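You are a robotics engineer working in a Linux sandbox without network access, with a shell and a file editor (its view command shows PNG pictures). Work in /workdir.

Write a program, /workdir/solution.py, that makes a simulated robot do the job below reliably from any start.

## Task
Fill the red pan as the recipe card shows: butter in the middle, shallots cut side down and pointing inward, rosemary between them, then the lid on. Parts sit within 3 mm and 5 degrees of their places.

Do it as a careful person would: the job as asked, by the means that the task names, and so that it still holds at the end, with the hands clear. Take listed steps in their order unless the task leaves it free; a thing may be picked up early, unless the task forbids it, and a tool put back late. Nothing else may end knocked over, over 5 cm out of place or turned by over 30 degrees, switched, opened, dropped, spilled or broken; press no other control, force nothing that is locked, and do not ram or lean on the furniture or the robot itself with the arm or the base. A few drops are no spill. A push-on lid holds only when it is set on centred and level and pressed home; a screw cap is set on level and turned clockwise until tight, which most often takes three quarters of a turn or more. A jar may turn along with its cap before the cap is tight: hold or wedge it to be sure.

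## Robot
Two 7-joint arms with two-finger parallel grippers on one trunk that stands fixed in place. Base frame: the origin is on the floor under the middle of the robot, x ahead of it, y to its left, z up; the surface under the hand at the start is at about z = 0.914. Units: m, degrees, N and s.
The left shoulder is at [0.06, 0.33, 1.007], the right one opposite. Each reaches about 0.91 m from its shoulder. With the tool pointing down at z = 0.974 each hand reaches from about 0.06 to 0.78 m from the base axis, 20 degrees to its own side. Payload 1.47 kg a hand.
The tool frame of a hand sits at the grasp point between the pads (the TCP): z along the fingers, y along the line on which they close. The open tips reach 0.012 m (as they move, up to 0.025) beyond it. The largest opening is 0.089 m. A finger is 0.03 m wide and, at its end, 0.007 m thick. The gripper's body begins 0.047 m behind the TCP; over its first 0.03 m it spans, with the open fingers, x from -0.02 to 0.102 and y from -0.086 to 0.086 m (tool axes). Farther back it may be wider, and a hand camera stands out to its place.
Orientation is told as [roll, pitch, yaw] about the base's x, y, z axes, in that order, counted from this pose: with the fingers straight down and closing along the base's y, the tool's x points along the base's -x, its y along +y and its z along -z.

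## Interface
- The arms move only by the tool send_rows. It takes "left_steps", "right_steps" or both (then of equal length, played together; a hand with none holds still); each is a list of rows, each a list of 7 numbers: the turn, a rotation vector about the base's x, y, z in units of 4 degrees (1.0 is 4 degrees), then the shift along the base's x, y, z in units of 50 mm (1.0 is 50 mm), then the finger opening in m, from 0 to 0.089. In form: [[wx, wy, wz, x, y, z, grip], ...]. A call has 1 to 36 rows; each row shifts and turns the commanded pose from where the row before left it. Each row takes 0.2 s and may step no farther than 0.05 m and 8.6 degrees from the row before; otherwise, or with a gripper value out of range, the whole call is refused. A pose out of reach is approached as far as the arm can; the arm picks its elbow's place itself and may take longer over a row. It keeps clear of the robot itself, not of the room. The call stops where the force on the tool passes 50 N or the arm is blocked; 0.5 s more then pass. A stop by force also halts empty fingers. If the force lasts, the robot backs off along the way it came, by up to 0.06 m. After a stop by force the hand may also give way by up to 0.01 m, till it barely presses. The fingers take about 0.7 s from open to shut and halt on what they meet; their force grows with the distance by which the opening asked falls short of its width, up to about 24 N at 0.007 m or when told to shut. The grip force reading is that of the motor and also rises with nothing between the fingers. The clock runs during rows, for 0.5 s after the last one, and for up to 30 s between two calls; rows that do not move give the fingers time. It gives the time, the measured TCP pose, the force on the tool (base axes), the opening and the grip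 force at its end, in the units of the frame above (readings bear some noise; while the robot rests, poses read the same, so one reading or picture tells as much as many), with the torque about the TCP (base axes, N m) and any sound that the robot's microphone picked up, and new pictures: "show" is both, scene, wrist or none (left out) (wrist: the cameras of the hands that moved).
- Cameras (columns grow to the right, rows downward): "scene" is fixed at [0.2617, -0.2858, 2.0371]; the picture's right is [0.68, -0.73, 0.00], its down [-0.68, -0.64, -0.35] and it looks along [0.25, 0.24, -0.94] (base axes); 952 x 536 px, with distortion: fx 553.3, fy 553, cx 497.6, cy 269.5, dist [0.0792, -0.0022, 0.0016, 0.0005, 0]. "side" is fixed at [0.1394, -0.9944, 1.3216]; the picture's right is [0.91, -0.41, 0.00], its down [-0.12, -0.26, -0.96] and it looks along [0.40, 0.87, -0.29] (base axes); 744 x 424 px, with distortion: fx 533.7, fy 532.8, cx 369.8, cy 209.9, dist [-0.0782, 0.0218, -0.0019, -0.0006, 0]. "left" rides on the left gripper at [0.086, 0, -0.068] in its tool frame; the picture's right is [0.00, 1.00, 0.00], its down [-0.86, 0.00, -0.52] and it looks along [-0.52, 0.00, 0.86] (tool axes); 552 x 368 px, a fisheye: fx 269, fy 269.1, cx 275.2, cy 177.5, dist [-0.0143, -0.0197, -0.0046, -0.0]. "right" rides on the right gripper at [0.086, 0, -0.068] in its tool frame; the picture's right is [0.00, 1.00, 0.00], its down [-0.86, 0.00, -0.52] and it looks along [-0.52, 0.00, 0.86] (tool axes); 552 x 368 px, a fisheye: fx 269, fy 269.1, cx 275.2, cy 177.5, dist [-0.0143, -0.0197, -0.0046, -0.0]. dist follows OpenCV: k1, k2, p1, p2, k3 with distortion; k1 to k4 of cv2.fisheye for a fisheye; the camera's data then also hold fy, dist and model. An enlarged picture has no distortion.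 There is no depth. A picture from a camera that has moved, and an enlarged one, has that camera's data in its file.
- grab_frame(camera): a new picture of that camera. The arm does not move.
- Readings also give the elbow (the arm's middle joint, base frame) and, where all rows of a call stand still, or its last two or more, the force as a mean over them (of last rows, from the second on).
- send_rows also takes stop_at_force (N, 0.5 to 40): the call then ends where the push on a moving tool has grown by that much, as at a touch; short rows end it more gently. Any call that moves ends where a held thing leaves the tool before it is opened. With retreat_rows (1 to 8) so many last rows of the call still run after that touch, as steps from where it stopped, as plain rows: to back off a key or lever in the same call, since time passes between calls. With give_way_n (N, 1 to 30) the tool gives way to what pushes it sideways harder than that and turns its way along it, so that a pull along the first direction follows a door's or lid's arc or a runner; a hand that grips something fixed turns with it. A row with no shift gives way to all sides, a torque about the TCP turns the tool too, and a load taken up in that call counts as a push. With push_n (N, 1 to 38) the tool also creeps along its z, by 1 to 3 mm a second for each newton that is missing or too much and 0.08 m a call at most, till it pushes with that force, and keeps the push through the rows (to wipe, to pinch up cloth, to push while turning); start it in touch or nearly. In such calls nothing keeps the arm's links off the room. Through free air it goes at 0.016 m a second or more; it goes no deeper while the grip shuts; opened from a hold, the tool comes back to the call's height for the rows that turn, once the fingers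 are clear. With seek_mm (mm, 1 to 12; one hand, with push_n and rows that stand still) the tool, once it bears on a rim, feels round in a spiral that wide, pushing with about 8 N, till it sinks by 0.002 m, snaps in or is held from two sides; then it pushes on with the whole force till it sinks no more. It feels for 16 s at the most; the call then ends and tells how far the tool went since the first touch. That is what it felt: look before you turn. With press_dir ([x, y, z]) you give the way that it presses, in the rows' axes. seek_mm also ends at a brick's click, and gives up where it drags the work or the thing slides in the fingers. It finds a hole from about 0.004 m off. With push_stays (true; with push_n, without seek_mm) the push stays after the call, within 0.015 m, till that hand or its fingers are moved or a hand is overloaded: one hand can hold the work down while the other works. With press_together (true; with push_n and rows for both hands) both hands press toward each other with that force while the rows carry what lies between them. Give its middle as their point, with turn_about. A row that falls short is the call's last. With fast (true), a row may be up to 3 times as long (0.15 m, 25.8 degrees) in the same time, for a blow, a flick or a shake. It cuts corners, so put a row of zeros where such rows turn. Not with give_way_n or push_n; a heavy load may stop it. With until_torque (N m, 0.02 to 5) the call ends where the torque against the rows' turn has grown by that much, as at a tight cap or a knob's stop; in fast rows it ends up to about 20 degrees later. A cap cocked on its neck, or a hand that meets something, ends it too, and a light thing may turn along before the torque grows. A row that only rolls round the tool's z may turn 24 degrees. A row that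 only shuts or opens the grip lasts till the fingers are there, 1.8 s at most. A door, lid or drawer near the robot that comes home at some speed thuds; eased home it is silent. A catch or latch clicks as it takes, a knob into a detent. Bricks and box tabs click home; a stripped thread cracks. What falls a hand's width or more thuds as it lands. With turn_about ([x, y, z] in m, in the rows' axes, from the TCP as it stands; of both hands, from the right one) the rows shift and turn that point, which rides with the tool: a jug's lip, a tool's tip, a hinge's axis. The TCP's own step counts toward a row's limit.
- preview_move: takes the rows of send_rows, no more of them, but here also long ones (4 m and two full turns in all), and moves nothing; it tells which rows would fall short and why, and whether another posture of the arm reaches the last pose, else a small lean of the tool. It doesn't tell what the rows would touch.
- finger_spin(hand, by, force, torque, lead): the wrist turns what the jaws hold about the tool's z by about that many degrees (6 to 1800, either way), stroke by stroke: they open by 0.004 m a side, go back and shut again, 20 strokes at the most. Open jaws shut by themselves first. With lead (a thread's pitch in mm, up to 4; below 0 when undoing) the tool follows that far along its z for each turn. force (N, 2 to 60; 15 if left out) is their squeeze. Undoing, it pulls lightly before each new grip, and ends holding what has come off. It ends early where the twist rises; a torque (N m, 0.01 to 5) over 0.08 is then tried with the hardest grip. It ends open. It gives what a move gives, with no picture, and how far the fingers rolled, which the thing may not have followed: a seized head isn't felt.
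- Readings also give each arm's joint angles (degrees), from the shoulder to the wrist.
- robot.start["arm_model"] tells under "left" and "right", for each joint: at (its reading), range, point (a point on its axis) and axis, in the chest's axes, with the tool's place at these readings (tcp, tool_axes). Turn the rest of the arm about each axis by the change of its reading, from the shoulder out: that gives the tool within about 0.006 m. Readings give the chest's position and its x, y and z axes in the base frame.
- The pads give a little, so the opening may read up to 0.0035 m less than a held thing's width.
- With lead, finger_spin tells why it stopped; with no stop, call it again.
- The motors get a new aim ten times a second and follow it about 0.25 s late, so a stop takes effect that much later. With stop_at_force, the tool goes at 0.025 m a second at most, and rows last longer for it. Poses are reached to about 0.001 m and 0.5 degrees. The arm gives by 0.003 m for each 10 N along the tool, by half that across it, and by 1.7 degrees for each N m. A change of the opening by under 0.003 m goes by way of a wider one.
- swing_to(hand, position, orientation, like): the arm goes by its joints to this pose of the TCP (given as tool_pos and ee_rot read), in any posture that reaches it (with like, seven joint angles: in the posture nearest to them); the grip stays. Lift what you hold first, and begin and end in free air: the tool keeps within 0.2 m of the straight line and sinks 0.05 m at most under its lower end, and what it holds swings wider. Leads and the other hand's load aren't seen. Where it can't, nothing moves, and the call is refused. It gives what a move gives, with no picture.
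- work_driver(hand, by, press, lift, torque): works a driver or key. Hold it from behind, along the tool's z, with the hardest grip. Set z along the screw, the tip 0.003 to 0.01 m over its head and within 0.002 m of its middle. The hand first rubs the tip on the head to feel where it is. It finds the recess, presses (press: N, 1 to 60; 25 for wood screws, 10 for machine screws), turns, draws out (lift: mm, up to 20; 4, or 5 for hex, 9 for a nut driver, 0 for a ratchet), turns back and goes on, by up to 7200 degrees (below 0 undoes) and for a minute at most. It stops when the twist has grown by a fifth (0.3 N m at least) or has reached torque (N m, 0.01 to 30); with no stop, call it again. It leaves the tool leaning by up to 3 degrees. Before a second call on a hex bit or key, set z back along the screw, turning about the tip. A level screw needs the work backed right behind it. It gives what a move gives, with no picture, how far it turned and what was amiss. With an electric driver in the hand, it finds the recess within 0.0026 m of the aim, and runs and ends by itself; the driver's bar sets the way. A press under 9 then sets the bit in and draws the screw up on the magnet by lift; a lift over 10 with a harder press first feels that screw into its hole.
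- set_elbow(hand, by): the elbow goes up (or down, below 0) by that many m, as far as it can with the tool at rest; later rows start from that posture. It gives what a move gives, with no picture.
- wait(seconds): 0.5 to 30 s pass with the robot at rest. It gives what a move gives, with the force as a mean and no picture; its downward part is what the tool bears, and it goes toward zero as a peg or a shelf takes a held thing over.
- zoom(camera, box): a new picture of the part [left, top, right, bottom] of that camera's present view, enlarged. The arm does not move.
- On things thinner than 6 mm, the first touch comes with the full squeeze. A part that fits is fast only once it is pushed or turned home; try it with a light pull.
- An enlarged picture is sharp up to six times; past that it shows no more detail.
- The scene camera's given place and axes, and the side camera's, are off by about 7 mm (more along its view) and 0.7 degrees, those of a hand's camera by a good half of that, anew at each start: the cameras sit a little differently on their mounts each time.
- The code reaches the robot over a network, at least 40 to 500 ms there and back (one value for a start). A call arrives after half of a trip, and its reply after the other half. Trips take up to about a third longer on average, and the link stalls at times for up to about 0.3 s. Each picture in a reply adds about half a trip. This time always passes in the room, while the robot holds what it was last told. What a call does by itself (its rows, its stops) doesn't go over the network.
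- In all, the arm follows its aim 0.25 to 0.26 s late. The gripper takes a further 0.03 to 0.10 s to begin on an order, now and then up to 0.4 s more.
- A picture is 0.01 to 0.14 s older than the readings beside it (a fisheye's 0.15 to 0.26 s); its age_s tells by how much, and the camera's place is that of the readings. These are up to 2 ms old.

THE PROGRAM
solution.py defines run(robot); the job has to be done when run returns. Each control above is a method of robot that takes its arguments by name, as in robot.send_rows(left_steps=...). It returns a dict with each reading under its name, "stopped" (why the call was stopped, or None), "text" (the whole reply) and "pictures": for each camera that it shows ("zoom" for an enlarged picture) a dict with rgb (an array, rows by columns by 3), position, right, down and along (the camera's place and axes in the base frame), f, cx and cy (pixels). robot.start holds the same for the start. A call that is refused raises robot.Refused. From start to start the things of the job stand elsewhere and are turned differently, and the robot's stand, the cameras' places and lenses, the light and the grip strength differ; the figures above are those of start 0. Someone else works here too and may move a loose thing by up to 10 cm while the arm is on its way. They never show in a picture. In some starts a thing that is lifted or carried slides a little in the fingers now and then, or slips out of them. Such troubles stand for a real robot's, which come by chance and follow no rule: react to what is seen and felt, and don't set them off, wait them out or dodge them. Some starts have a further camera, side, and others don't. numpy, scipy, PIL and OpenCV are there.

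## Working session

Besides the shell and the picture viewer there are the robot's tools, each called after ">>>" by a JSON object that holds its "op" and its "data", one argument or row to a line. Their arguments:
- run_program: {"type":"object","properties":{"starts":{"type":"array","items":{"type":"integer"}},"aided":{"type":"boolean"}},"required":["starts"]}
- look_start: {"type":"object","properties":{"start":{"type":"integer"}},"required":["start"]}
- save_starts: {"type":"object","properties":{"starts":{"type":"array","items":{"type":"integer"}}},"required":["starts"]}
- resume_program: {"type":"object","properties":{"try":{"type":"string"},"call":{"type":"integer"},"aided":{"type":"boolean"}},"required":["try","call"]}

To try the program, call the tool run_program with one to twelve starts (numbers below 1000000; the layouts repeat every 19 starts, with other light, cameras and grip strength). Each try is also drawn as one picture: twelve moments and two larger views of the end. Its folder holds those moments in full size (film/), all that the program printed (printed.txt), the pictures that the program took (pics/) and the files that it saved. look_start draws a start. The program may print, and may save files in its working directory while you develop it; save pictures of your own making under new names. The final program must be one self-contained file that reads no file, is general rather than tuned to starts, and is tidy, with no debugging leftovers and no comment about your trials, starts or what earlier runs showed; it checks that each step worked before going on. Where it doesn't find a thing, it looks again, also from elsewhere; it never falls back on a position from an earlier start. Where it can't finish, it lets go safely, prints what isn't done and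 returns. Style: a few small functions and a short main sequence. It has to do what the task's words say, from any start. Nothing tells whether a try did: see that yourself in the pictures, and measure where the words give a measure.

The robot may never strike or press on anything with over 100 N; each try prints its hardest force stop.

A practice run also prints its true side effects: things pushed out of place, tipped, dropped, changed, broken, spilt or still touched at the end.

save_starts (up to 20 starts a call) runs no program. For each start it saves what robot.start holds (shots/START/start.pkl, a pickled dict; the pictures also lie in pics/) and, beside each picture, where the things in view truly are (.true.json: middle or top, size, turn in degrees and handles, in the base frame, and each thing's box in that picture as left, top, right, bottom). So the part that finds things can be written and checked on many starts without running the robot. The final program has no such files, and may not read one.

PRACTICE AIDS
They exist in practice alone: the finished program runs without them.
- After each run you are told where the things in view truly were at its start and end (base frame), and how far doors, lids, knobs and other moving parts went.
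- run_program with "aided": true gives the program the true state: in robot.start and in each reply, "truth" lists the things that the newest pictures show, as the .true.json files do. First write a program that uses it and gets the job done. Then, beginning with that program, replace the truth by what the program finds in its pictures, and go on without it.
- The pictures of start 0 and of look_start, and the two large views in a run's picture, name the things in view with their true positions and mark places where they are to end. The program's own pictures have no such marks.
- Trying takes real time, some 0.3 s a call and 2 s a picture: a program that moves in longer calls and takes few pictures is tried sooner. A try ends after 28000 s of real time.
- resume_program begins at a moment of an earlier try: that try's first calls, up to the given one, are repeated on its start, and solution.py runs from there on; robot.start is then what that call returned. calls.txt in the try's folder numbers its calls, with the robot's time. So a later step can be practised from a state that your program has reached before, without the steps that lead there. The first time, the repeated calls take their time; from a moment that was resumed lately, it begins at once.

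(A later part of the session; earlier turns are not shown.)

View /workdir/tmp/a.png

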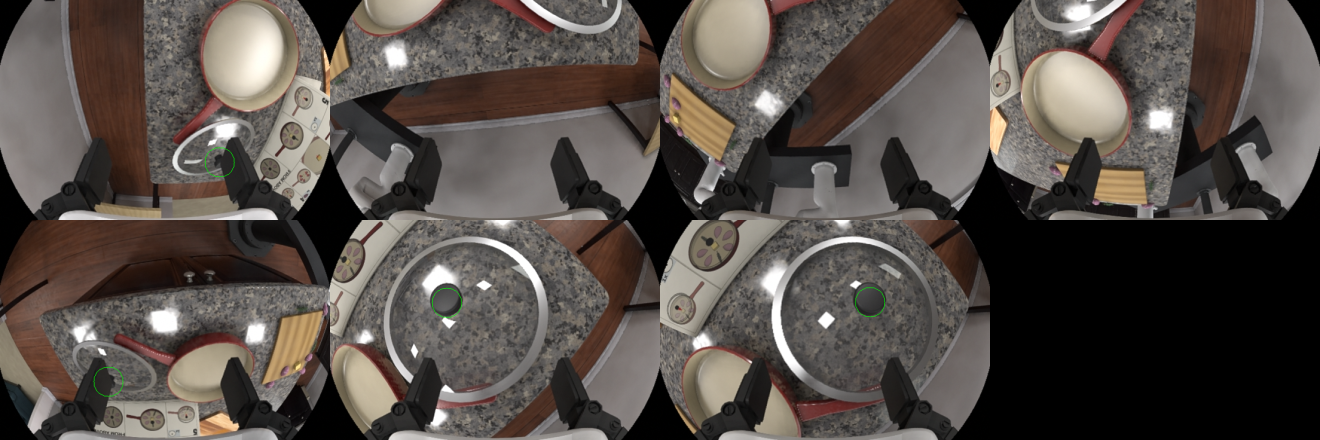

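```bash
cd /workdir && wc -l dev/p*.py && cat dev/p5_job.py
```

```text
  225 dev/p1_base.py
  176 dev/p2_hand.py
  354 dev/p3_see.py
  151 dev/p4_plan.py
  382 dev/p5_job.py
 1288 total


# ------------------------------------------------------ what is known so far

class Slot:
    """A place on the recipe card: angles count from the handle, about the middle of the pan's floor."""

    def __init__(self, kind, radius, angle, facing):
        self.kind, self.pose = kind, resting(kind, radius * heading(angle), angle + facing)


SEVENTH = 360 / 7
RECIPE = [Slot("butter", 0, 0, 0),
          *(Slot("shallot", 0.0664, n * SEVENTH, 180) for n in (3, -3, 1, -1, 0)),
          *(Slot("rosemary", 0.0637, n * SEVENTH, 0) for n in (2, -2))]
PERIOD = {"butter": 90, "shallot": 360, "rosemary": 360}


class Part:
    """A part as last seen; slot is set once it has been seen to lie in its place."""

    def __init__(self, kind, pose):
        self.kind, self.pose, self.roll, self.slot, self.staged = kind, pose, 0, None, False

    @property
    def upturned(self):
        return self.kind == "shallot" and bool(self.pose.tilt > 100)


class Cell:
    """The two hands and what they have seen of the counter."""

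    def __init__(self, robot):
        self.robot, self.hands = robot, [Hand(robot, "left"), Hand(robot, "right")]
        self.pan = self.board = self.cook = self.helper = None
        self.parts, self.doubts, self.failed_picks, self.surveys, self.fresh = [], [], [], 0, False

    def use(self, hand):
        """The hand, with the other one out of its way."""
        self.hands[hand is self.hands[0]].park()
        return hand

    def ground(self, points):
        """The height of the counter, the board or the pan under each point."""
        local = self.pan.into(points)
        radius = gap(local, 0)
        handle = (abs(local[..., 0] - 0.19) < 0.076) & (abs(local[..., 1]) < 0.014)
        on_board = (abs(self.board.into(points)[..., :2]) < BOARD_HALF).all(-1)
        return np.select([radius < 0.121, handle, on_board],
                         [np.interp(radius, [0.106, 0.115], [PAN_FLOOR, PAN_RIM]), PAN_RIM, BOARD_TOP], COUNTER)

    def penalty(self, picks):
        """An extra cost for tool poses like those that have failed."""
        return sum(25 * ((gap(picks.p, failed.p) < 0.01) & (abs(picks.R[..., 1] @ failed.R[:, 1]) > 0.98))
                   for failed in self.failed_picks)

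    def loose_near(self, point, radius, but):
        near = [part for part in self.parts if part is not but and not part.slot and gap(part.pose.p, point) < radius]
        return sorted(near, key=lambda part: gap(part.pose.p, point))

    def part_for(self, slot):
        """The part that is in the slot, or else the handiest one of its kind."""
        def remoteness(part):
            return gap(part.pose.p, goal) + 0.15 * sum(gap(part.pose.p, doubt) < 0.03 for doubt in self.doubts)

        goal = self.pan.out(slot.pose.p)
        parts = [part for part in self.parts if part.kind == slot.kind and part.slot in (None, slot)]
        if not parts:
            raise Trouble(f"no free {slot.kind} is in view")
        return min(parts, key=lambda part: (part.slot is None, remoteness(part)))


def overview(cell):
    """Find the pan and the board roughly, and give the work in the pan to the hand nearer to it."""
    for hand in cell.hands:
        hand.park()
    pictures = [cell.robot.grab_frame(camera=name)["pictures"][name] for name in cell.robot.start["pictures"]]
    views = [balanced(picture) for picture in pictures + list(cell.robot.start["pictures"].values())]
    cell.pan = Pose(spot_pan(views, [0.55, 0], (0.4, 0.6))[0])
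    cell.board = spot_board(views, [0.55, 0], (0.4, 0.6))[0]
    cell.cook, cell.helper = sorted(cell.hands, key=lambda hand: gap(hand.shoulder, cell.pan.p)
                                    - gap(hand.shoulder, cell.board.p))


def survey(cell):
    """Look over the counter with both hands: measure the board and the pan, and find the loose parts."""
    if cell.pan is None:
        overview(cell)
    shift = 0.07 * heading(140.0 * cell.surveys) * (cell.surveys > 0)
    cell.surveys += 1
    over_board = cell.use(cell.helper).sweep(cell.board.p + shift)
    cell.board = measure_board(over_board, spot_board(over_board, cell.board.p, 0.35)[0])
    over_pan = cell.use(cell.cook).sweep(cell.pan.p)
    cell.pan = measure_pan(over_pan, spot_pan(over_pan, cell.pan.p, 0.3)[0])
    cell.parts = [part for part in cell.parts if part.slot]
    for part in cell.parts:
        part.pose = cell.pan @ part.slot.pose
    for kind in BODY:
        placed = [part for part in cell.parts if part.kind == kind]
        loose = [pose for pose in sightings(over_board + over_pan, (cell.board.p + cell.pan.p) / 2, kind)
                 if all(gap(pose.p, part.pose.p) > 0.025 for part in placed)]
        cell.parts += [Part(kind, pose) for pose in loose[:sum(slot.kind == kind for slot in RECIPE) - len(placed)]]
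    cell.fresh = True


def inspect(cell, part):
    """Measure a part and its loose neighbours from close by."""
    near = part.pose.p
    upright_there = Pose(near + 0.04 * UP, FINGERS_DOWN)
    hand = max(cell.hands, key=lambda hand: min(hand.spare_reach(upright_there), 0) + 0.001 * (hand is cell.cook))
    doubts = sum(gap(near, doubt) < 0.03 for doubt in cell.doubts)
    wholes, close_ups = cell.use(hand).look(near, (0, 45, -45)[doubts % 3])
    if gap(near, cell.pan.p) < RIM_RADIUS and gap(measure_rim(wholes, cell.pan.p), cell.pan.p) > 0.0015:
        raise Trouble("the pan has moved")
    pose = measure_part(part.kind, close_ups, near, cell.ground)
    if gap(pose.p, near) > 0.03:
        raise Trouble(f"the {part.kind} is not where it was")
    part.pose, part.roll = match_needles(close_ups, pose) if part.kind == "rosemary" and pose.tilt < 1 else (pose, 0)
    for other in cell.loose_near(pose.p, 0.08, part):
        with contextlib.suppress(Trouble):
            pose = measure_part(other.kind, wholes, other.pose.p, cell.ground)
            other.pose = pose if gap(pose.p, other.pose.p) < 0.02 else other.pose


# ---------------------------------------------------------------- handling

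def take(hand, pick, width, opening):
    """Put the open fingers round a thing and squeeze it."""
    hover = pick.backed(0.03)
    hand.opening = opening
    hand.move(hand.raised(hover, max(TRAVEL_HEIGHT, hover.p[2] + 0.03)))
    if not hand.feel(hover, 0.005):
        hand.settle(hover)
        if not (hand.feel(pick.backed(0.004), 0.0025) or hand.feel(pick, 0.001)):
            hand.settle(pick)
        elif hand.distance(pick) < 0.003:
            hand.move(hand.pose.backed(0.001))
    if hand.distance(pick) > 0.004:
        raise Trouble("the fingers met something on their way down")
    for less in (0.005, 0.009, 0.013):
        hand.grip(width - less)
        if hand.reading("grip_force") > 7:
            break
    if not hand.holding():
        raise Trouble("the fingers shut on nothing")


def set_down(hand, pose):
    """Lower what the hand holds until it touches down at about this tool pose."""
    for height, step in ((0.025, 0.005), (0.006, 0.0025)):
        if hand.pose.p[2] > pose.p[2] + height + 0.002 and hand.feel(pose.moved(height * UP), step):
            break
    else:
        hand.settle(pose.moved(0.006 * UP))
        hand.feel(pose.moved(-0.006 * UP), 0.001, force=2)
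    if hand.distance(pose) > 0.014:
        raise Trouble("something is in the way" if hand.holding() else "it slipped from the fingers")


def carry(cell, part, move):
    """Make a planned move; if it goes wrong with the part in the hand, put the part back."""
    hand = cell.use(move.hand)
    try:
        take(hand, move.pick, move.width, move.opening)
        lifted = Pose(at_height(move.pick.p, min(move.pick.p[2] + 0.025, move.over_pick.p[2])), move.pick.R)
        hand.move(lifted, move.over_pick, move.over_place, step=(0.008, 0.02, 0.03))
        if not hand.holding():
            raise Trouble(f"the {part.kind} slipped from the fingers")
        set_down(hand, move.place)
        part.pose = move.goal
    except Trouble:
        cell.failed_picks.append(move.pick)
        if hand.holding():
            hand.move(hand.raised(hand.pose, move.over_pick.p[2]), move.over_pick, step=0.02)
            set_down(hand, move.pick)
        raise
    finally:
        hand.let_go(move.opening)


def nudge(hand, part, first, last):
    """Push a part a little way with the shut fingers."""
    hand.opening = 0.004
    try:
        hand.move(hand.raised(first, TRAVEL_HEIGHT))
        if hand.feel(first.moved(0.008 * UP), 0.005) or hand.feel(first, 0.0015) and hand.distance(first) > 0.002:
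            raise Trouble("the fingers met something on their way down")
        hand.feel(last, 0.002, force=5)
        part.pose = part.pose.moved((last.p - first.p) / 2)
    finally:
        hand.move(hand.pose.moved(0.02 * UP), hand.raised(hand.pose, TRAVEL_HEIGHT), step=0.02)


def set_aside(cell, part, goal):
    """Right a part on a free spot of the board, or push it to where it can be held; false if neither can be."""
    hands = sorted(cell.hands, key=lambda hand: gap(hand.shoulder, part.pose.p))
    for leans, hand in itertools.product(ways_to_right(part), hands):
        move = plan_move(cell, hand, part, staging_goals(cell, part, goal, leans))
        if move:
            carry(cell, part, move)
            part.staged = True
            return True
    for hand in hands:
        poses = plan_nudge(cell, hand, part)
        if poses:
            nudge(cell.use(hand), part, *poses)
            return True
    return False


def advance(cell, part, goal):
    """Make one move that brings a part to its goal or makes that possible."""
    in_the_way = cell.loose_near(goal.p, 0.06, part)
    if not in_the_way:
        goals = [(Pose.flat(goal.p, goal.yaw + spin), 0) for spin in range(0, 360, PERIOD[part.kind])]
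        level = part.pose.tilt < 1 and not part.roll
        move = level and plan_move(cell, cell.cook, part, goals, np.inf if part.staged else NEAT)
        if move:
            return carry(cell, part, move)
        if set_aside(cell, part, goal):
            return
        in_the_way = cell.loose_near(part.pose.p, 0.08, part)
    for other in in_the_way:
        inspect(cell, other)
        if set_aside(cell, other, goal):
            return
    raise Trouble(f"there is no way to move the {part.kind}")


def misplacement(part, goal):
    """How far a part is from its goal, as a share of the 3 mm and 5 degrees allowed."""
    angle = np.linalg.norm([wrap(part.pose.yaw - goal.yaw, PERIOD[part.kind]), part.pose.tilt, part.roll])
    return max(np.linalg.norm(part.pose.p - goal.p) / 0.003, angle / 5)


def fill(cell, slot, share):
    """Work until a part is seen in the slot within this share of what is allowed; true if it was there already."""
    part = None
    for attempt in range(24):
        try:
            if not cell.fresh:
                survey(cell)
            part, goal = part or cell.part_for(slot), cell.pan @ slot.pose
            part.slot = None
            inspect(cell, part)
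            part.roll *= attempt < 14
            if misplacement(part, goal) < share:
                part.slot = slot
                return attempt == 0
            if gap(part.pose.p, goal.p) < 0.01:
                share = min(share + 0.07, 0.8)
            advance(cell, part, goal)
        except Trouble as trouble:
            print(f"{slot.kind}: {trouble}; looking again")
            cell.doubts += [part.pose.p] if part else []
            part, cell.fresh = None, False
    raise Trouble(f"the {slot.kind} could not be put in its place")


# --------------------------------------------------------------------- lid

LID_RADIUS, KNOB_WIDTH, LID_RISE = 0.121, 0.034, 0.043
LID_UNDERSIDE = np.array([[0, 60, 110, 112, 114, 121, 122], [-18, -23, -37, -45, -38, -38, 500]]) / 1000


def measure_knob(hand, near):
    """The middle of the lid's knob: where the rays to it in two close-ups meet."""
    views = hand.look(near)[1]
    spots, scores = zip(*(spot_knob([view], near, 0.0005) for view in views))
    rays = [(spot - view.pose.p) / (spot - view.pose.p)[2] for spot, view in zip(spots, views)]
    rise = (spots[1] - spots[0]) @ (rays[0] - rays[1]) / gap(*rays) ** 2
    ends = np.array(spots) + rise * np.array(rays)
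    if min(scores) < 0.15 or gap(*ends) > 0.003 or abs(rise) > 0.015:
        raise Trouble("the lid's knob is not where it was expected")
    return ends.mean(0)


def find_knob(cell, near):
    """Roughly where the lid's knob is: at any height near a point or, with none, on the counter around the pan."""
    views = cell.use(cell.cook).sweep(cell.pan.p)
    with contextlib.suppress(Trouble):
        cell.pan = measure_pan(views, spot_pan(views, cell.pan.p, 0.15)[0])
    if near is None:
        tiles = grid(Pose(at_height(cell.pan.p, KNOB_MIDDLE)), 0.4, 0.1)
        tiles = tiles[gap(tiles, cell.pan.p) < 0.45]
    else:
        views = cell.cook.sweep(near)
        tiles = [grid(Pose(at_height(near, z)), 0.1, 0.1) for z in KNOB_MIDDLE + np.linspace(0, 0.05, 8)]
    point, score = max((spot_knob(views, tile, 0.001) for tile in np.reshape(tiles, (-1, 3))), key=lambda spot: spot[1])
    if score < 0.14:
        raise Trouble("the lid is not in view")
    return point


def lid_lean(cell, knob):
    """The axes of a lid that lies on the pan or leans on it: those with which it clears best what is under it."""
    def clearance(axes):
        local = Pose(knob, axes).into(under)
        return (np.interp(gap(local, 0), *LID_UNDERSIDE) - local[:, 2]).min()

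    under = grid(Pose(knob), 0.14, 0.003).reshape(-1, 3)
    under[:, 2] = cell.ground(under)
    return max(turn(grid(Pose([0, 0, 0]), 27, 1.5).reshape(-1, 3)), key=clearance)


def clear_of_pan(cell, knob):
    """The nearest place of the knob from where the lid can rise past the pan and its handle."""
    for _ in range(5):
        along = np.clip(cell.pan.into(knob)[0], 0, 0.255)
        for point, reach in ((cell.pan.p, 0.128), (cell.pan.p + along * cell.pan.R[:, 0], 0.02)):
            knob = knob + max(LID_RADIUS + reach - gap(knob, point), 0) * heading(bearing(knob - point))
    return knob


def lid_path(cell, hand, knob, seat):
    """The tool's poses that take the lid by its knob from where it lies to its seat."""
    level, on_counter = np.eye(3), knob[2] < KNOB_MIDDLE + 0.008
    axes = level if on_counter or gap(knob, seat) < 0.02 else lid_lean(cell, knob)
    free, high = (clear_of_pan(cell, knob) if on_counter else knob) + 0.004 * UP, seat[2] + 0.033
    stops = [(knob, axes), (knob + 0.004 * UP, axes), (free, axes),
             (at_height(free, high), level), (at_height(seat, high), level), (seat, level)]
    for lean in range(0, 66, 5):
        path = [Pose(point, axes @ hand.leaning(point, lean).R).backed(tip_length(KNOB_WIDTH) - 0.012)
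                for point, axes in stops]
        if all(hand.spare_reach(pose) > 0.002 for pose in path[:3] + path[4:]):
            return [hand.within_reach(pose) for pose in path]
    raise Trouble("the lid is out of reach")


def move_lid(hand, pick, lifted, free, high, over, seat):
    """Carry the lid along its path; if it touches something on the way, put it back."""
    try:
        take(hand, pick, KNOB_WIDTH, KNOB_WIDTH + 0.02)
        hand.grip(KNOB_WIDTH - 0.015)
        hand.move(lifted, free, high, step=(0.002, 0.005, 0.012), rest=2)
        stopped = hand.feel(over, 0.005)
        if not hand.holding():
            raise Trouble("the lid slipped from the fingers")
        if stopped:
            hand.move(high, step=0.01)
            set_down(hand, free)
            raise Trouble("the lid met something on its way")
        set_down(hand, seat)
    finally:
        hand.let_go(KNOB_WIDTH + 0.02, seat.p[2] + 0.06)


def put_lid_on(cell):
    """Work until the lid's knob is seen over the middle of the pan."""
    places = itertools.cycle([None, *cell.pan.out(0.25 * heading(np.array([35, -35]))), cell.pan.p])
    near, seat = next(places), None
    for attempt in range(12):
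        try:
            knob = measure_knob(cell.cook, find_knob(cell, near) if seat is None else seat)
            seat = at_height(cell.pan.p, KNOB_MIDDLE + LID_RISE)
            if gap(knob, seat) < min(0.0013 + 0.0002 * attempt, 0.0024) and abs(knob[2] - seat[2]) < 0.004:
                return
            move_lid(cell.cook, *lid_path(cell, cell.cook, knob, seat))
        except Trouble as trouble:
            print(f"lid: {trouble}; looking again")
            near, seat = next(places) if seat is None else cell.cook.pose.p, None
    raise Trouble("the lid could not be put on")


# --------------------------------------------------------------------- job

def run(robot):
    cell = Cell(robot)
    try:
        for slot in RECIPE:
            fill(cell, slot, 0.5)
        for _ in range(3):
            if all([fill(cell, slot, 0.7) for slot in RECIPE]):
                break
        put_lid_on(cell)
        print("Done: the pan is filled and its lid is on.")
    except (Trouble, robot.Refused) as trouble:
        missing = [slot.kind for slot in RECIPE if all(part.slot is not slot for part in cell.parts)]
        print(f"Stopped: {trouble}. Not in place: {', '.join(missing + ['lid'])}.")
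    for hand in cell.hands:
        with contextlib.suppress(Trouble, robot.Refused):
            hand.park()
```

```bash
cd /workdir && cat dev/p4_plan.py && cat tmp/exp.py && cat dev/build.sh
```

```text
# ---------------------------------------------------------------- planning

SPINS = {"butter": {0: 0, 90: 0}, "shallot": {0: 0, 15: 6, -15: 6, 30: 16, -30: 16, 45: 30, -45: 30},
         "rosemary": {0: 0, 15: 12, -15: 12, 30: 24, -30: 24, 90: 25}}
WAIST = {"butter": np.zeros(3), "shallot": np.array([-0.006, 0, -0.003]), "rosemary": np.zeros(3)}
NEAT = 13


def relief(ground, parts, middle):
    """A function that gives the height of what stands under points near the middle, with a small margin."""
    points = grid(Pose(middle), 0.2, 0.001)
    heights = np.float32(ground(points))
    for part in parts:
        body = part.pose.out(BODY[part.kind])
        cells = np.int32(np.round((body - points[0, 0])[:, :2] * 1000))
        np.maximum(heights, cv2.fillConvexPoly(0 * heights, cv2.convexHull(cells), body[:, 2].max()), out=heights)
    heights = cv2.dilate(heights, np.ones((3, 3)))

    def under(where):
        x, y = np.clip(np.round((where - points[0, 0])[:, :2] * 1000), 0, len(heights) - 1).astype(int).T
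        return heights[y, x]
    return under


@functools.lru_cache(None)
def gripper_points(width, room):
    """Points (tool frame) on what the gripper sweeps as it shuts on this width from so much room a side."""
    fingers = [(x, side * (width / 2 + share * (room + 0.007 + 0.47 * back)), tip_length(width) - back)
               for x in np.linspace(-0.015, 0.015, 7) for side in (-1, 1) for share in (0, 0.5, 1)
               for back in (0, 0.004, 0.009, 0.015, 0.022, 0.03, 0.045, 0.06)]
    body = itertools.product(np.linspace(-0.02, 0.102, 13), np.linspace(-0.086, 0.086, 17), [-0.047])
    wrist = itertools.product((-0.05, 0.102), np.linspace(-0.06, 0.06, 9), (-0.08, -0.11, -0.15))
    return np.array([*fingers, *body, *wrist])


def pad_losses(body, offset, tips):
    """The middle and width of a body between the fingers, and by what share the pads miss its widest point."""
    between = body[abs(body[:, 0] - offset) < 0.015]
    low, high = between[:, 1].min(), between[:, 1].max()
    touched = (abs(body[:, 0] - offset) < 0.0135) & (body[:, 2] < tips[:, None] - 0.0035)
    reach = np.array([np.where(touched, side * body[:, 1], -1).max(1) for side in (-1, 1)])
    full = np.array([-body[:, 1].min(), body[:, 1].max()])
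    return (low + high) / 2, round(high - low, 3), (2 * (full[:, None] - reach) / full.sum()).max(0)


@functools.lru_cache(None)
def grasps(kind, upturned):
    """The ways to hold a part: tool poses in its frame, with their widths, finger room and costs."""
    over = turn([180 * upturned, 0, 0])
    found, base = [], (BODY[kind] @ over[2]).min()
    lifts = np.array([0.0015, 0.003, 0.005, 0.0075, 0.011])
    pitches = (0, 10, -10, 20, -20, 30, -30, 45, -45, 60, -60, 70, -70)
    for (spin, penalty), flip, pitch, roll in itertools.product(SPINS[kind].items(), (0, 180), pitches,
                                                                (0, 8, -8, 16, -16)):
        axes = turn((spin + flip) * UP) @ turn([0, pitch, 0]) @ turn([roll, 0, 0]) @ FINGERS_DOWN
        axes, up = over @ axes, axes[2]
        body = BODY[kind] @ axes
        for offset in (0, 0.006, -0.006, 0.012, -0.012, 0.019, -0.019):
            x, half = WAIST[kind] @ axes[:, 0] + offset, np.ptp(body[:, 1]) / 2
            lowest = up[0] * x - abs(up[0]) * 0.015 + up[1] * (body[:, 1].max() - half) - abs(up[1]) * (half + 0.012)
            tips = (base + lifts - lowest) / up[2]
            y, width, losses = pad_losses(body, x, tips)
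            cost = penalty + 0.5 * abs(pitch) + 1.6 * abs(roll) + 1000 * abs(offset) + 120 * losses + 1200 * lifts
            firm = losses < 0.17 if width < 0.06 else (tips > 0.002) & (abs(offset) < 0.013)
            found += [(axes @ [x, y, tips[n] - tip_length(width)], axes, width, room, cost[n] + extra)
                      for n in np.flatnonzero(firm) for room, extra in ((0.006, 0), (0.003, 8))]
    positions, axes, *others = map(np.array, zip(*found))
    return Pose(positions, axes), *others


class Move:
    """How one hand takes a part from the tool pose pick to the tool pose place, where it lies at goal."""

    def __init__(self, hand, pick, place, goal, width, room):
        self.hand, self.pick, self.place, self.goal = hand, pick, place, goal
        self.width, self.opening = width, min(width + 2 * room, WIDE_OPEN)
        slight = np.linalg.norm(place.p - pick.p) < 0.01 and np.linalg.norm(turn_of(place.R @ pick.R.T)) < 15
        level = place.p[2] + 0.006 if slight else PAN_RIM + 0.052
        self.over_pick, self.over_place = hand.raised(pick, level), hand.raised(place, level)


def plan_move(cell, hand, part, goals, limit=np.inf):
    """The best way for a hand to lay a part on one of the (pose, cost) goals, or None."""
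    def clear(pose, under, n):
        points = pose[n].out(gripper_points(widths[n], rooms[n]))
        return (points[:, 2] - under(points)).min() > 0.0008

    tools, widths, rooms, costs = grasps(part.kind, part.upturned)
    others, goal = [other for other in cell.parts if other is not part], goals[0][0]
    at_pick, at_place = (relief(cell.ground, others, point) for point in (part.pose.p, goal.p))
    if (at_place(goal.out(BODY[part.kind])) > cell.ground(goal.p) + 0.002).any():
        return None
    picks = [part.pose @ tools] + [part.pose @ Pose([0, 0, 0], turn([180, 0, 0])) @ tools] * (part.kind == "butter")
    places = [goal @ tools for goal, _ in goals]
    totals = np.where(costs < costs.min() + limit, costs, np.inf) + np.array(
        [[hand.strain(pick) + cell.penalty(pick)] for pick in picks]) + np.array(
        [hand.strain(place) + cost for place, (_, cost) in zip(places, goals)])
    free_pick = functools.lru_cache(None)(lambda i, n: clear(picks[i], at_pick, n))
    refused = []
    for i, j, n in zip(*np.unravel_index(np.argsort(totals, None)[:np.isfinite(totals).sum()], totals.shape)):
        if free_pick(i, n) and clear(places[j], at_place, n) and (i, j, *tools.R[n, 0]) not in refused:
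            pick, place = picks[i][n], places[j][n]
            move = Move(hand, pick, place, goals[j][0], widths[n], rooms[n])
            if cell.use(hand).can_follow([hand.raised(pick, TRAVEL_HEIGHT), pick, move.over_pick, move.over_place, place]):
                return move
            refused.append((i, j, *tools.R[n, 0]))
            if len(refused) > 20:
                break
    return None


def staging_goals(cell, part, goal, leans):
    """Poses on a free spot of the board, in reach of both hands, from which a part can go on to the goal."""
    spots = grid(Pose(at_height(cell.board.p, BOARD_TOP), cell.board.R), (0.075, 0.1), 0.005).reshape(-1, 3)
    margins = [hand.spare_reach(Pose(spots + 0.055 * UP, FINGERS_DOWN)) for hand in cell.hands]
    margins += [gap(spots, other.pose.p) - 0.075 for other in cell.parts if other is not part]
    spot = spots[(np.minimum(np.min(margins, 0), 0.02) - 0.02 * gap(spots, cell.board.p)).argmax()]
    yaw = goal.yaw + bearing(spot - cell.cook.shoulder) - bearing(goal.p - cell.cook.shoulder)
    return [(resting(part.kind, spot, yaw + change, lean), 0.05 * abs(change) + 1.5 * abs(lean[1]))
            for change in range(-135, 181, 45) for lean in leans]


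def ways_to_right(part):
    """Lists of leans to set a part down with, the best list first: a rolled sprig goes back by one of its
    eight sides, and an upturned shallot is stood on end, so that it falls on its cut face."""
    if part.upturned:
        return [[[0, pitch, 0] for pitch in (-62, -50, -35, 35, 50, 62)], [[0, 150, 0]]]
    return [[[-45 * np.sign(part.roll), 0, 0]]] * bool(part.roll) + [[0 * UP]]


def plan_nudge(cell, hand, part):
    """Two poses of the shut gripper, just over the board, between which it pushes a part off the board's edge."""
    local = cell.board.into(part.pose.p)[:2]
    beyond = np.append(local - np.clip(local, -BOARD_HALF, BOARD_HALF), 0)
    if not 0 < np.linalg.norm(beyond) < 0.04:
        return None
    outward, points = heading(bearing(cell.board.R @ beyond)), gripper_points(0.004, 0)
    behind = ((part.pose.out(BODY[part.kind]) - part.pose.p) @ outward).min()
    start = at_height(part.pose.out(WAIST[part.kind] / 2), BOARD_TOP + 0.0015) + (behind - 0.013) * outward
    twist = wrap(bearing(outward) + 90 - bearing(start - hand.shoulder), 180)
    under = relief(cell.ground, [other for other in cell.parts if other is not part], start)
    for lean in range(0, 46, 5):
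        axes = hand.leaning(start, lean, twist).R
        depths = points @ axes[2]
        first = Pose(start - axes @ points[depths < depths.min() + 0.0002].mean(0), axes)
        poses, placed = (first, first.moved(0.022 * outward)), first.out(points)
        if all(np.isfinite(hand.strain(pose)) for pose in poses) and (placed[:, 2] > under(placed)).all():
            return poses
    return None

def _run(robot):
    cell = Cell(robot); survey(cell)
    real = move_lid
    seed = int(abs(robot.start['left_tool_pos'][0]) * 1e4 + abs(robot.start['right_tool_pos'][1]) * 1e4)
    share = np.random.default_rng(seed).uniform(0.05, 0.9)
    def dropping(hand, pick, lifted, free, high, over, seat):
        globals()['move_lid'] = real
        take(hand, pick, KNOB_WIDTH, KNOB_WIDTH + 0.02); hand.grip(KNOB_WIDTH - 0.015)
        mid = Pose(high.p + share * (over.p - high.p), turn(share * turn_of(over.R @ high.R.T)) @ high.R)
        hand.move(lifted, free, high, mid, step=(0.002, 0.005, 0.012, 0.015))
        print('drop at', share, gap(mid.p, cell.pan.p))
        hand.let_go(KNOB_WIDTH + 0.02, seat.p[2] + 0.06)
        raise Trouble('dropped')
    globals()['move_lid'] = dropping
    try: put_lid_on(cell); print('Done')
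    except Trouble as t: print('FAIL', t)
#!/bin/bash
cd /workdir
cat dev/p1_base.py dev/p2_hand.py dev/p3_see.py dev/p4_plan.py dev/p5_job.py > dev/all.py
if [ "$1" = final ]; then cp dev/all.py solution.py; else cat dev/all.py dev/dbg.py $2 > solution.py; fi
```

```bash
cd /workdir && cat dev/p1_base.py dev/p2_hand.py
```

```text
"""Fills the pan as the recipe card shows and puts its lid on."""
import contextlib
import functools
import itertools

import cv2
import numpy as np
from scipy.optimize import approx_fprime, least_squares
from scipy.spatial.transform import Rotation

COUNTER = 0.914
UP = np.array([0.0, 0.0, 1.0])
FINGERS_DOWN = np.diag([-1.0, 1.0, -1.0])
CAMERA_IN_TOOL = np.array([0.0866, 0.0, -0.068])
WIDE_OPEN = 0.089
MAX_TWIST = 150
TRAVEL_HEIGHT = COUNTER + 0.11


class Trouble(Exception):
    """A step did not work out; the caller may look again and retry."""


# ---------------------------------------------------------------- geometry

def turn(vector):
    return Rotation.from_rotvec(vector, degrees=True).as_matrix()


def turn_of(matrix):
    return Rotation.from_matrix(matrix).as_rotvec(degrees=True)


def wrap(angle, period=360):
    return (angle + period / 2) % period - period / 2


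def heading(degrees):
    a = np.radians(degrees)
    return np.stack([np.cos(a), np.sin(a), 0 * a], -1)


def bearing(vector):
    return np.degrees(np.arctan2(vector[..., 1], vector[..., 0]))


def gap(a, b):
    return np.linalg.norm((np.asarray(a) - b)[..., :2], axis=-1)


def at_height(point, z):
    return np.array([point[0], point[1], z])


class Pose:
    """A rigid placement, or an array of them: position p and axes R (as columns)."""

    def __init__(self, p, R=np.eye(3)):
        self.p, self.R = np.array(p, float), R

    @classmethod
    def flat(cls, p, yaw):
        return cls(p, turn(yaw * UP))

    def __matmul__(self, other):
        return Pose(self.out(other.p), self.R @ other.R)

    def __getitem__(self, index):
        return Pose(self.p[index], self.R[index])

    def out(self, points):
        return points @ self.R.T + self.p

    def into(self, points):
        return (points - self.p) @ self.R

    def moved(self, shift):
        return Pose(self.p + shift, self.R)

    def backed(self, distance):
        return self.moved(-distance * self.R[:, 2])

    def nudged(self, step):
        """Shifted by step[:3] (mm) and turned by step[3:] (degrees)."""
        return Pose(self.p + step[:3] / 1000, turn(step[3:]) @ self.R)

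    @property
    def yaw(self):
        return bearing(self.R[..., 0])

    @property
    def tilt(self):
        return np.degrees(np.arccos(np.clip(self.R[..., 2, 2], -1, 1)))


# ----------------------------------------------------------------- cameras

class View:
    """A picture with its camera; mount and white correct its given place and colours."""

    def __init__(self, picture, mount=Pose([0, 0, 0]), white=1.0):
        axes = np.array([picture["right"], picture["down"], picture["along"]]).T
        self.picture, self.white = picture, white
        self.rgb = np.ascontiguousarray(picture["rgb"] / white, np.float32)
        self.pose = Pose(picture["position"], turn(turn_of(axes))) @ mount
        self.focal = np.array([picture["f"], picture.get("fy", picture["f"])])
        self.model, self.k = picture.get("model"), picture.get("dist")
        self.enlarged = self.model is None
        self.centre = np.array([picture["cx"], picture["cy"]]) - (0 if self.enlarged else 0.5)

    def fisheye_gain(self, angle):
        return np.polyval([*self.k[3::-1], 1], angle ** 2)

    def project(self, points):
        q = self.pose.into(points)
        if self.model == "fisheye":
            r = np.hypot(q[..., :1], q[..., 1:2]) + 1e-12
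            angle = np.minimum(np.arctan2(r, q[..., 2:]), 1.3)
            xy = q[..., :2] / r * angle * self.fisheye_gain(angle)
        else:
            xy = q[..., :2] / np.maximum(q[..., 2:], 1e-3)
            if not self.enlarged:
                r2 = np.minimum((xy ** 2).sum(-1, keepdims=True), 1.5)
                xy = xy * (1 + self.k[0] * r2 + self.k[1] * r2 ** 2)
        return xy * self.focal + self.centre

    def on_plane(self, pixels, z):
        """Where the rays of a hand camera's pixels meet the height z."""
        xy = (pixels - self.centre) / self.focal
        if self.model == "fisheye":
            angle = r = np.linalg.norm(xy, axis=-1, keepdims=True) + 1e-12
            for _ in range(6):
                angle = r / self.fisheye_gain(angle)
            xy = xy / r * np.tan(angle)
        rays = np.concatenate([xy, np.ones_like(xy[..., :1])], -1) @ self.pose.R.T
        return self.pose.p + rays * (z - self.pose.p[2]) / rays[..., 2:]

    def sees(self, points):
        pixels = self.project(points)
        inside = ((pixels > 2) & (pixels < np.array(self.rgb.shape[1::-1]) - 3)).all(-1)
        if self.model == "fisheye":
            x, y = np.moveaxis((pixels - self.centre) / self.focal, -1, 0)
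            fingers = (y > 0.13) & (abs(x) > 0.28) | (y > 0.55)
            inside &= (np.hypot(x, y) < 0.95) & ~fingers
        return inside

    def colours(self, points):
        """The picture's colours at a two-dimensional array of points."""
        return sample(self.rgb, self.project(points))


def sample(image, pixels):
    pixels = pixels.astype(np.float32)
    return cv2.remap(image, pixels[..., 0], pixels[..., 1], cv2.INTER_LINEAR,
                     borderMode=cv2.BORDER_REPLICATE)


def grid(pose, half, step):
    """Points on the xy plane of a pose, as the pixels of a top view."""
    xs, ys = (np.arange(-n, n + 1) * step for n in np.round(np.broadcast_to(half, 2) / step))
    return pose.out(np.stack(np.broadcast_arrays(xs[None], ys[:, None], 0.0), -1))


def blur(image, sigma):
    return cv2.GaussianBlur(image.astype(np.float32), (0, 0), sigma)


def speckles(view, points):
    """The fine pattern in a top view of the counter, and where it shows bare granite."""
    grey = view.colours(points).mean(-1)
    pattern = (blur(grey, 1) - blur(grey, 5)) / (blur(grey, 8) + 1)
    near = gap(points, view.pose.p) < 1.3 * (view.pose.p[2] - COUNTER)
    bare = view.sees(points) & near & (cv2.cornerMinEigenVal(pattern, 9) > 0.012 ** 2)
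    bare = cv2.morphologyEx(np.uint8(bare), cv2.MORPH_CLOSE, np.ones((7, 7)))
    return pattern, cv2.erode(bare, np.ones((29, 29))) > 0


def match_counter(views, reach):
    """Pixel pairs that show the same speckle of the counter in two views."""
    middle = np.mean([view.pose.p for view in views], 0)
    points = grid(Pose(at_height(middle, COUNTER)), 0.36, 0.001)
    maps, pairs, h = [speckles(view, points) for view in views], [], 12
    for i, j in itertools.combinations(range(len(views)), 2):
        (first, usable_i), (second, usable_j) = maps[i], maps[j]
        found = []
        for y, x in np.argwhere((usable_i & usable_j)[40:-40:10, 40:-40:10]) * 10 + 40:
            w = h + reach
            score = cv2.matchTemplate(second[y - w:y + w + 1, x - w:x + w + 1],
                                      first[y - h:y + h + 1, x - h:x + h + 1], cv2.TM_CCOEFF_NORMED)
            _, best, _, (u, v) = cv2.minMaxLoc(score)
            if best < 0.75 or not (0 < u < 2 * reach and 0 < v < 2 * reach):
                continue
            before, after = score[[v, v - 1], [u - 1, u]], score[[v, v + 1], [u + 1, u]]
            sharpness = 2 * best - before - after
            if sharpness.min() > 0.03:
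                shift = np.array([u, v]) - reach + (after - before) / (2 * sharpness)
                found.append([points[y, x], points[y, x] + np.append(shift, 0) / 1000])
        if found:
            found = np.array(found)
            pairs.append((i, views[i].project(found[:, 0]), j, views[j].project(found[:, 1])))
    return pairs


def solve_mount(pictures):
    """The correction of a hand camera's mount that makes its pictures agree, and the granite's colour."""
    def views_for(step):
        return [View(picture, Pose([0, 0, 0]).nudged(step)) for picture in pictures]

    def mismatch(step):
        views = views_for(step)
        return np.concatenate([(views[i].on_plane(a, COUNTER) - views[j].on_plane(b, COUNTER))[:, :2].ravel()
                               for i, a, j, b in pairs]) * 1000

    step = np.zeros(6)
    for reach, scales in ((26, (5, 1)), (4, (0.3,))):
        pairs = match_counter(views_for(step), reach)
        if len(pairs) < 3:
            raise Trouble("too little of the counter is in view to calibrate a hand camera")
        for scale in scales:
            step = least_squares(mismatch, step, loss="cauchy", f_scale=scale).x
    if (abs(mismatch(step)) < 0.5).sum() < 120:
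        raise Trouble("a hand camera's pictures do not agree")
    views = views_for(step)
    granite = np.concatenate([sample(blur(views[i].rgb, 4), a[None])[0] for i, a, _, _ in pairs])
    return Pose([0, 0, 0]).nudged(step), np.median(granite, 0)


# -------------------------------------------------------------------- arms

def tip_length(opening):
    """How far the fingertips reach beyond the TCP at this opening."""
    return np.sqrt(0.055 ** 2 - (opening / 2 - 0.009) ** 2) - 0.0295


class Hand:
    """One arm with its gripper and camera."""

    def __init__(self, robot, name):
        self.robot, self.name = robot, name
        self.side = 1 if name == "left" else -1
        self.shoulder = np.add(robot.start["chest position"], robot.start["arm_model"][name]["point"][1])
        self.mount, self.white, self.opening = Pose([0, 0, 0]), None, WIDE_OPEN
        self.read(robot.start)

    def read(self, reply):
        self.reply = reply
        axes = Rotation.from_euler("xyz", self.reading("ee_rot"), degrees=True).as_matrix()
        self.pose = Pose(self.reading("tool_pos"), axes @ FINGERS_DOWN)

    def reading(self, key):
        return np.array(self.reply[f"{self.name}_{key}"])

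    def compose(self, p, twist, lean=0 * UP):
        """The tool at p, twisted from 'camera away from the shoulder', then leaned."""
        yaw = bearing(p - self.shoulder) + 180 + twist
        return Pose(p, turn(lean) @ turn(yaw * UP) @ FINGERS_DOWN)

    def twist(self, pose):
        x, z = pose.R[..., 0], pose.R[..., 2]
        return wrap(bearing(x + z * x[..., 2:] / (1.000001 - z[..., 2:])) - bearing(pose.p - self.shoulder))

    def decompose(self, pose):
        axis = np.cross(-UP, pose.R[:, 2])
        return np.r_[pose.p, self.twist(pose), axis / (np.linalg.norm(axis) + 1e-12) * (180 - pose.tilt)]

    def leaning(self, p, lean, twist=0):
        """The tool at p with its fingers pointing away from the shoulder by this angle."""
        return self.compose(p, twist, lean * np.cross(heading(bearing(p - self.shoulder)), UP))

    def spare_reach(self, pose):
        """How far the elbow is from straight at this pose."""
        along = pose.R[..., 2]
        back = self.shoulder - (pose.p - 0.2467 * along)
        height = (back * along).sum(-1)
        return 0.638 - np.hypot(height, np.sqrt((back ** 2).sum(-1) - height ** 2) - 0.076)

    def within_reach(self, pose):
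        """The pose, drawn toward the shoulder as far as need be."""
        inward = -heading(bearing(pose.p - self.shoulder))
        while self.spare_reach(pose) < 0 and gap(pose.p, self.shoulder) > 0.2:
            pose = pose.moved(0.004 * inward)
        return pose

    def strain(self, pose):
        """How awkward it is to work at a pose; infinite where the arm cannot."""
        twist, lean = abs(self.twist(pose)), 180 - pose.tilt
        able = (self.spare_reach(pose.moved(0.025 * UP)) > 0) & (twist < MAX_TWIST) & (lean < 72)
        return np.where(able, 0.15 * lean + (lean / 18) ** 3 + 0.02 * twist + (twist / 125) ** 10, np.inf)

    def rows_through(self, poses, steps, swing=7.5):
        """Rows of at most these shifts and this turn that keep the wrist within its range."""
        here, last, rows = self.decompose(self.pose), self.pose, []
        joint = self.side * self.reading("joint angles")[6]
        here[3] = joint + wrap(here[3] - joint)
        for pose, step in zip(poses, np.broadcast_to(steps, len(poses))):
            there = self.decompose(pose)
            for count in itertools.count(int(np.linalg.norm(pose.p - last.p) / step) + 1):
                path = [self.compose(s[:3], s[3], s[4:]) for s in np.linspace(here, there, count + 1)[1:]]
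                more = np.array([np.r_[turn_of(b.R @ a.R.T) / 4, (b.p - a.p) / 0.05, self.opening]
                                 for a, b in zip([last] + path, path)])
                if np.linalg.norm(more[:, :3], axis=1).max() * 4 < swing and abs(there - here)[3] / count < 90:
                    break
            here, last, rows = there, pose, rows + more.tolist()
        return rows

    def can_follow(self, poses):
        rows = self.rows_through(poses, 0.3, 40)[:36]
        return "fall short" not in self.robot.preview_move(**{f"{self.name}_steps": rows})["text"]

    def send(self, rows, **options):
        """Play the rows; gives the reason if they were stopped."""
        for first in range(0, len(rows), 36):
            self.read(self.robot.send_rows(**{f"{self.name}_steps": rows[first:first + 36]}, **options))
            if self.reply["stopped"]:
                return self.reply["stopped"]

    def still(self, count):
        return [[0.0] * 6 + [float(self.opening)]] * count

    def move(self, *poses, step=0.04, rest=0):
        """Go through the poses, then stand still for so many rows."""
        stopped = self.send(self.rows_through(poses, step) + self.still(rest))
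        if stopped:
            raise Trouble(stopped)
        if self.distance(poses[-1]) > 0.01:
            raise Trouble(f"the {self.name} hand fell short of its pose")

    def settle(self, pose):
        """Take up a pose close by exactly."""
        for _ in range(3):
            if self.distance(pose) < 0.0004 and np.linalg.norm(turn_of(pose.R @ self.pose.R.T)) < 0.4:
                return
            self.move(pose, step=0.004, rest=1)

    def feel(self, pose, step, force=3):
        """Go slowly toward the pose; true if a touch ended the move."""
        return self.send(self.rows_through([pose], step) + self.still(1), stop_at_force=force)

    def distance(self, pose):
        return np.linalg.norm(self.pose.p - pose.p)

    def grip(self, opening, rest=2):
        self.opening = float(np.clip(opening, 0, WIDE_OPEN))
        self.send(self.still(1 + rest))

    def holding(self):
        return self.reading("grip_force") > 3 and self.reading("width") > 0.008

    def raised(self, pose, z):
        return self.within_reach(pose.moved(max(z - pose.p[2], 0) * UP))

    def let_go(self, opening, level=TRAVEL_HEIGHT):
        """Open the fingers, draw them back and rise."""
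        self.grip(opening, rest=1)
        back = self.within_reach(self.pose.backed(0.025))
        self.move(back, self.raised(back, level), step=(0.008, 0.02))

    def park(self):
        rest = self.compose(self.shoulder + [0.27, 0.13 * self.side, 0.17], -self.side * 30)
        if self.distance(rest) > 0.02:
            self.move(rest)
            self.read(self.robot.set_elbow(hand=self.name, by=0.2))

    def picture(self, reply, key):
        return dict(reply["pictures"][key], position=self.pose.out(CAMERA_IN_TOOL))

    def picture_from(self, pose):
        self.opening = WIDE_OPEN
        self.move(self.raised(pose, TRAVEL_HEIGHT - 0.01), rest=5)
        return self.picture(self.robot.grab_frame(camera=self.name), self.name)

    def sweep(self, middle):
        """Views of the counter around a point from five poses; the first sweep calibrates the camera."""
        stations = ((135, 0, 0.06, 0.246), (45, 0, -0.06, 0.196), (0, -0.1, 0, 0.246),
                    (-45, 0, 0.06, 0.196), (-135, 0, -0.06, 0.246))
        pictures = [self.picture_from(self.compose(at_height(middle, COUNTER) + shift, -self.side * twist))
                    for twist, *shift in stations]
        if self.white is None:
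            self.mount, self.white = solve_mount(pictures)
        return [View(picture, self.mount, self.white) for picture in pictures]

    def viewpoint(self, point, sideways, twist):
        """The most upright pose in reach that has the point in front of the camera."""
        for lean in range(0, 46, 5):
            axes = self.leaning(point, lean, twist).R
            pose = Pose(point - axes @ [0.03, sideways, 0.10], axes)
            if self.spare_reach(pose) > 0:
                break
        return pose

    def look(self, point, twist=0):
        """Whole and enlarged views of a point from two sides."""
        wholes, close_ups = [], []
        for sideways in (-0.05, 0.05):
            whole = View(self.picture_from(self.viewpoint(point, sideways, twist)), self.mount, self.white)
            half = whole.focal[0] * 0.06 / np.linalg.norm(point - whole.pose.p)
            middle = np.clip(whole.project(point), half, np.array(whole.rgb.shape[1::-1]) - half)
            zoomed = self.robot.zoom(camera=self.name, box=[int(v) for v in np.r_[middle - half, middle + half]])
            wholes.append(whole)
            close_ups.append(View(self.picture(zoomed, "zoom"), self.mount, self.white))
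        return wholes, close_ups
```

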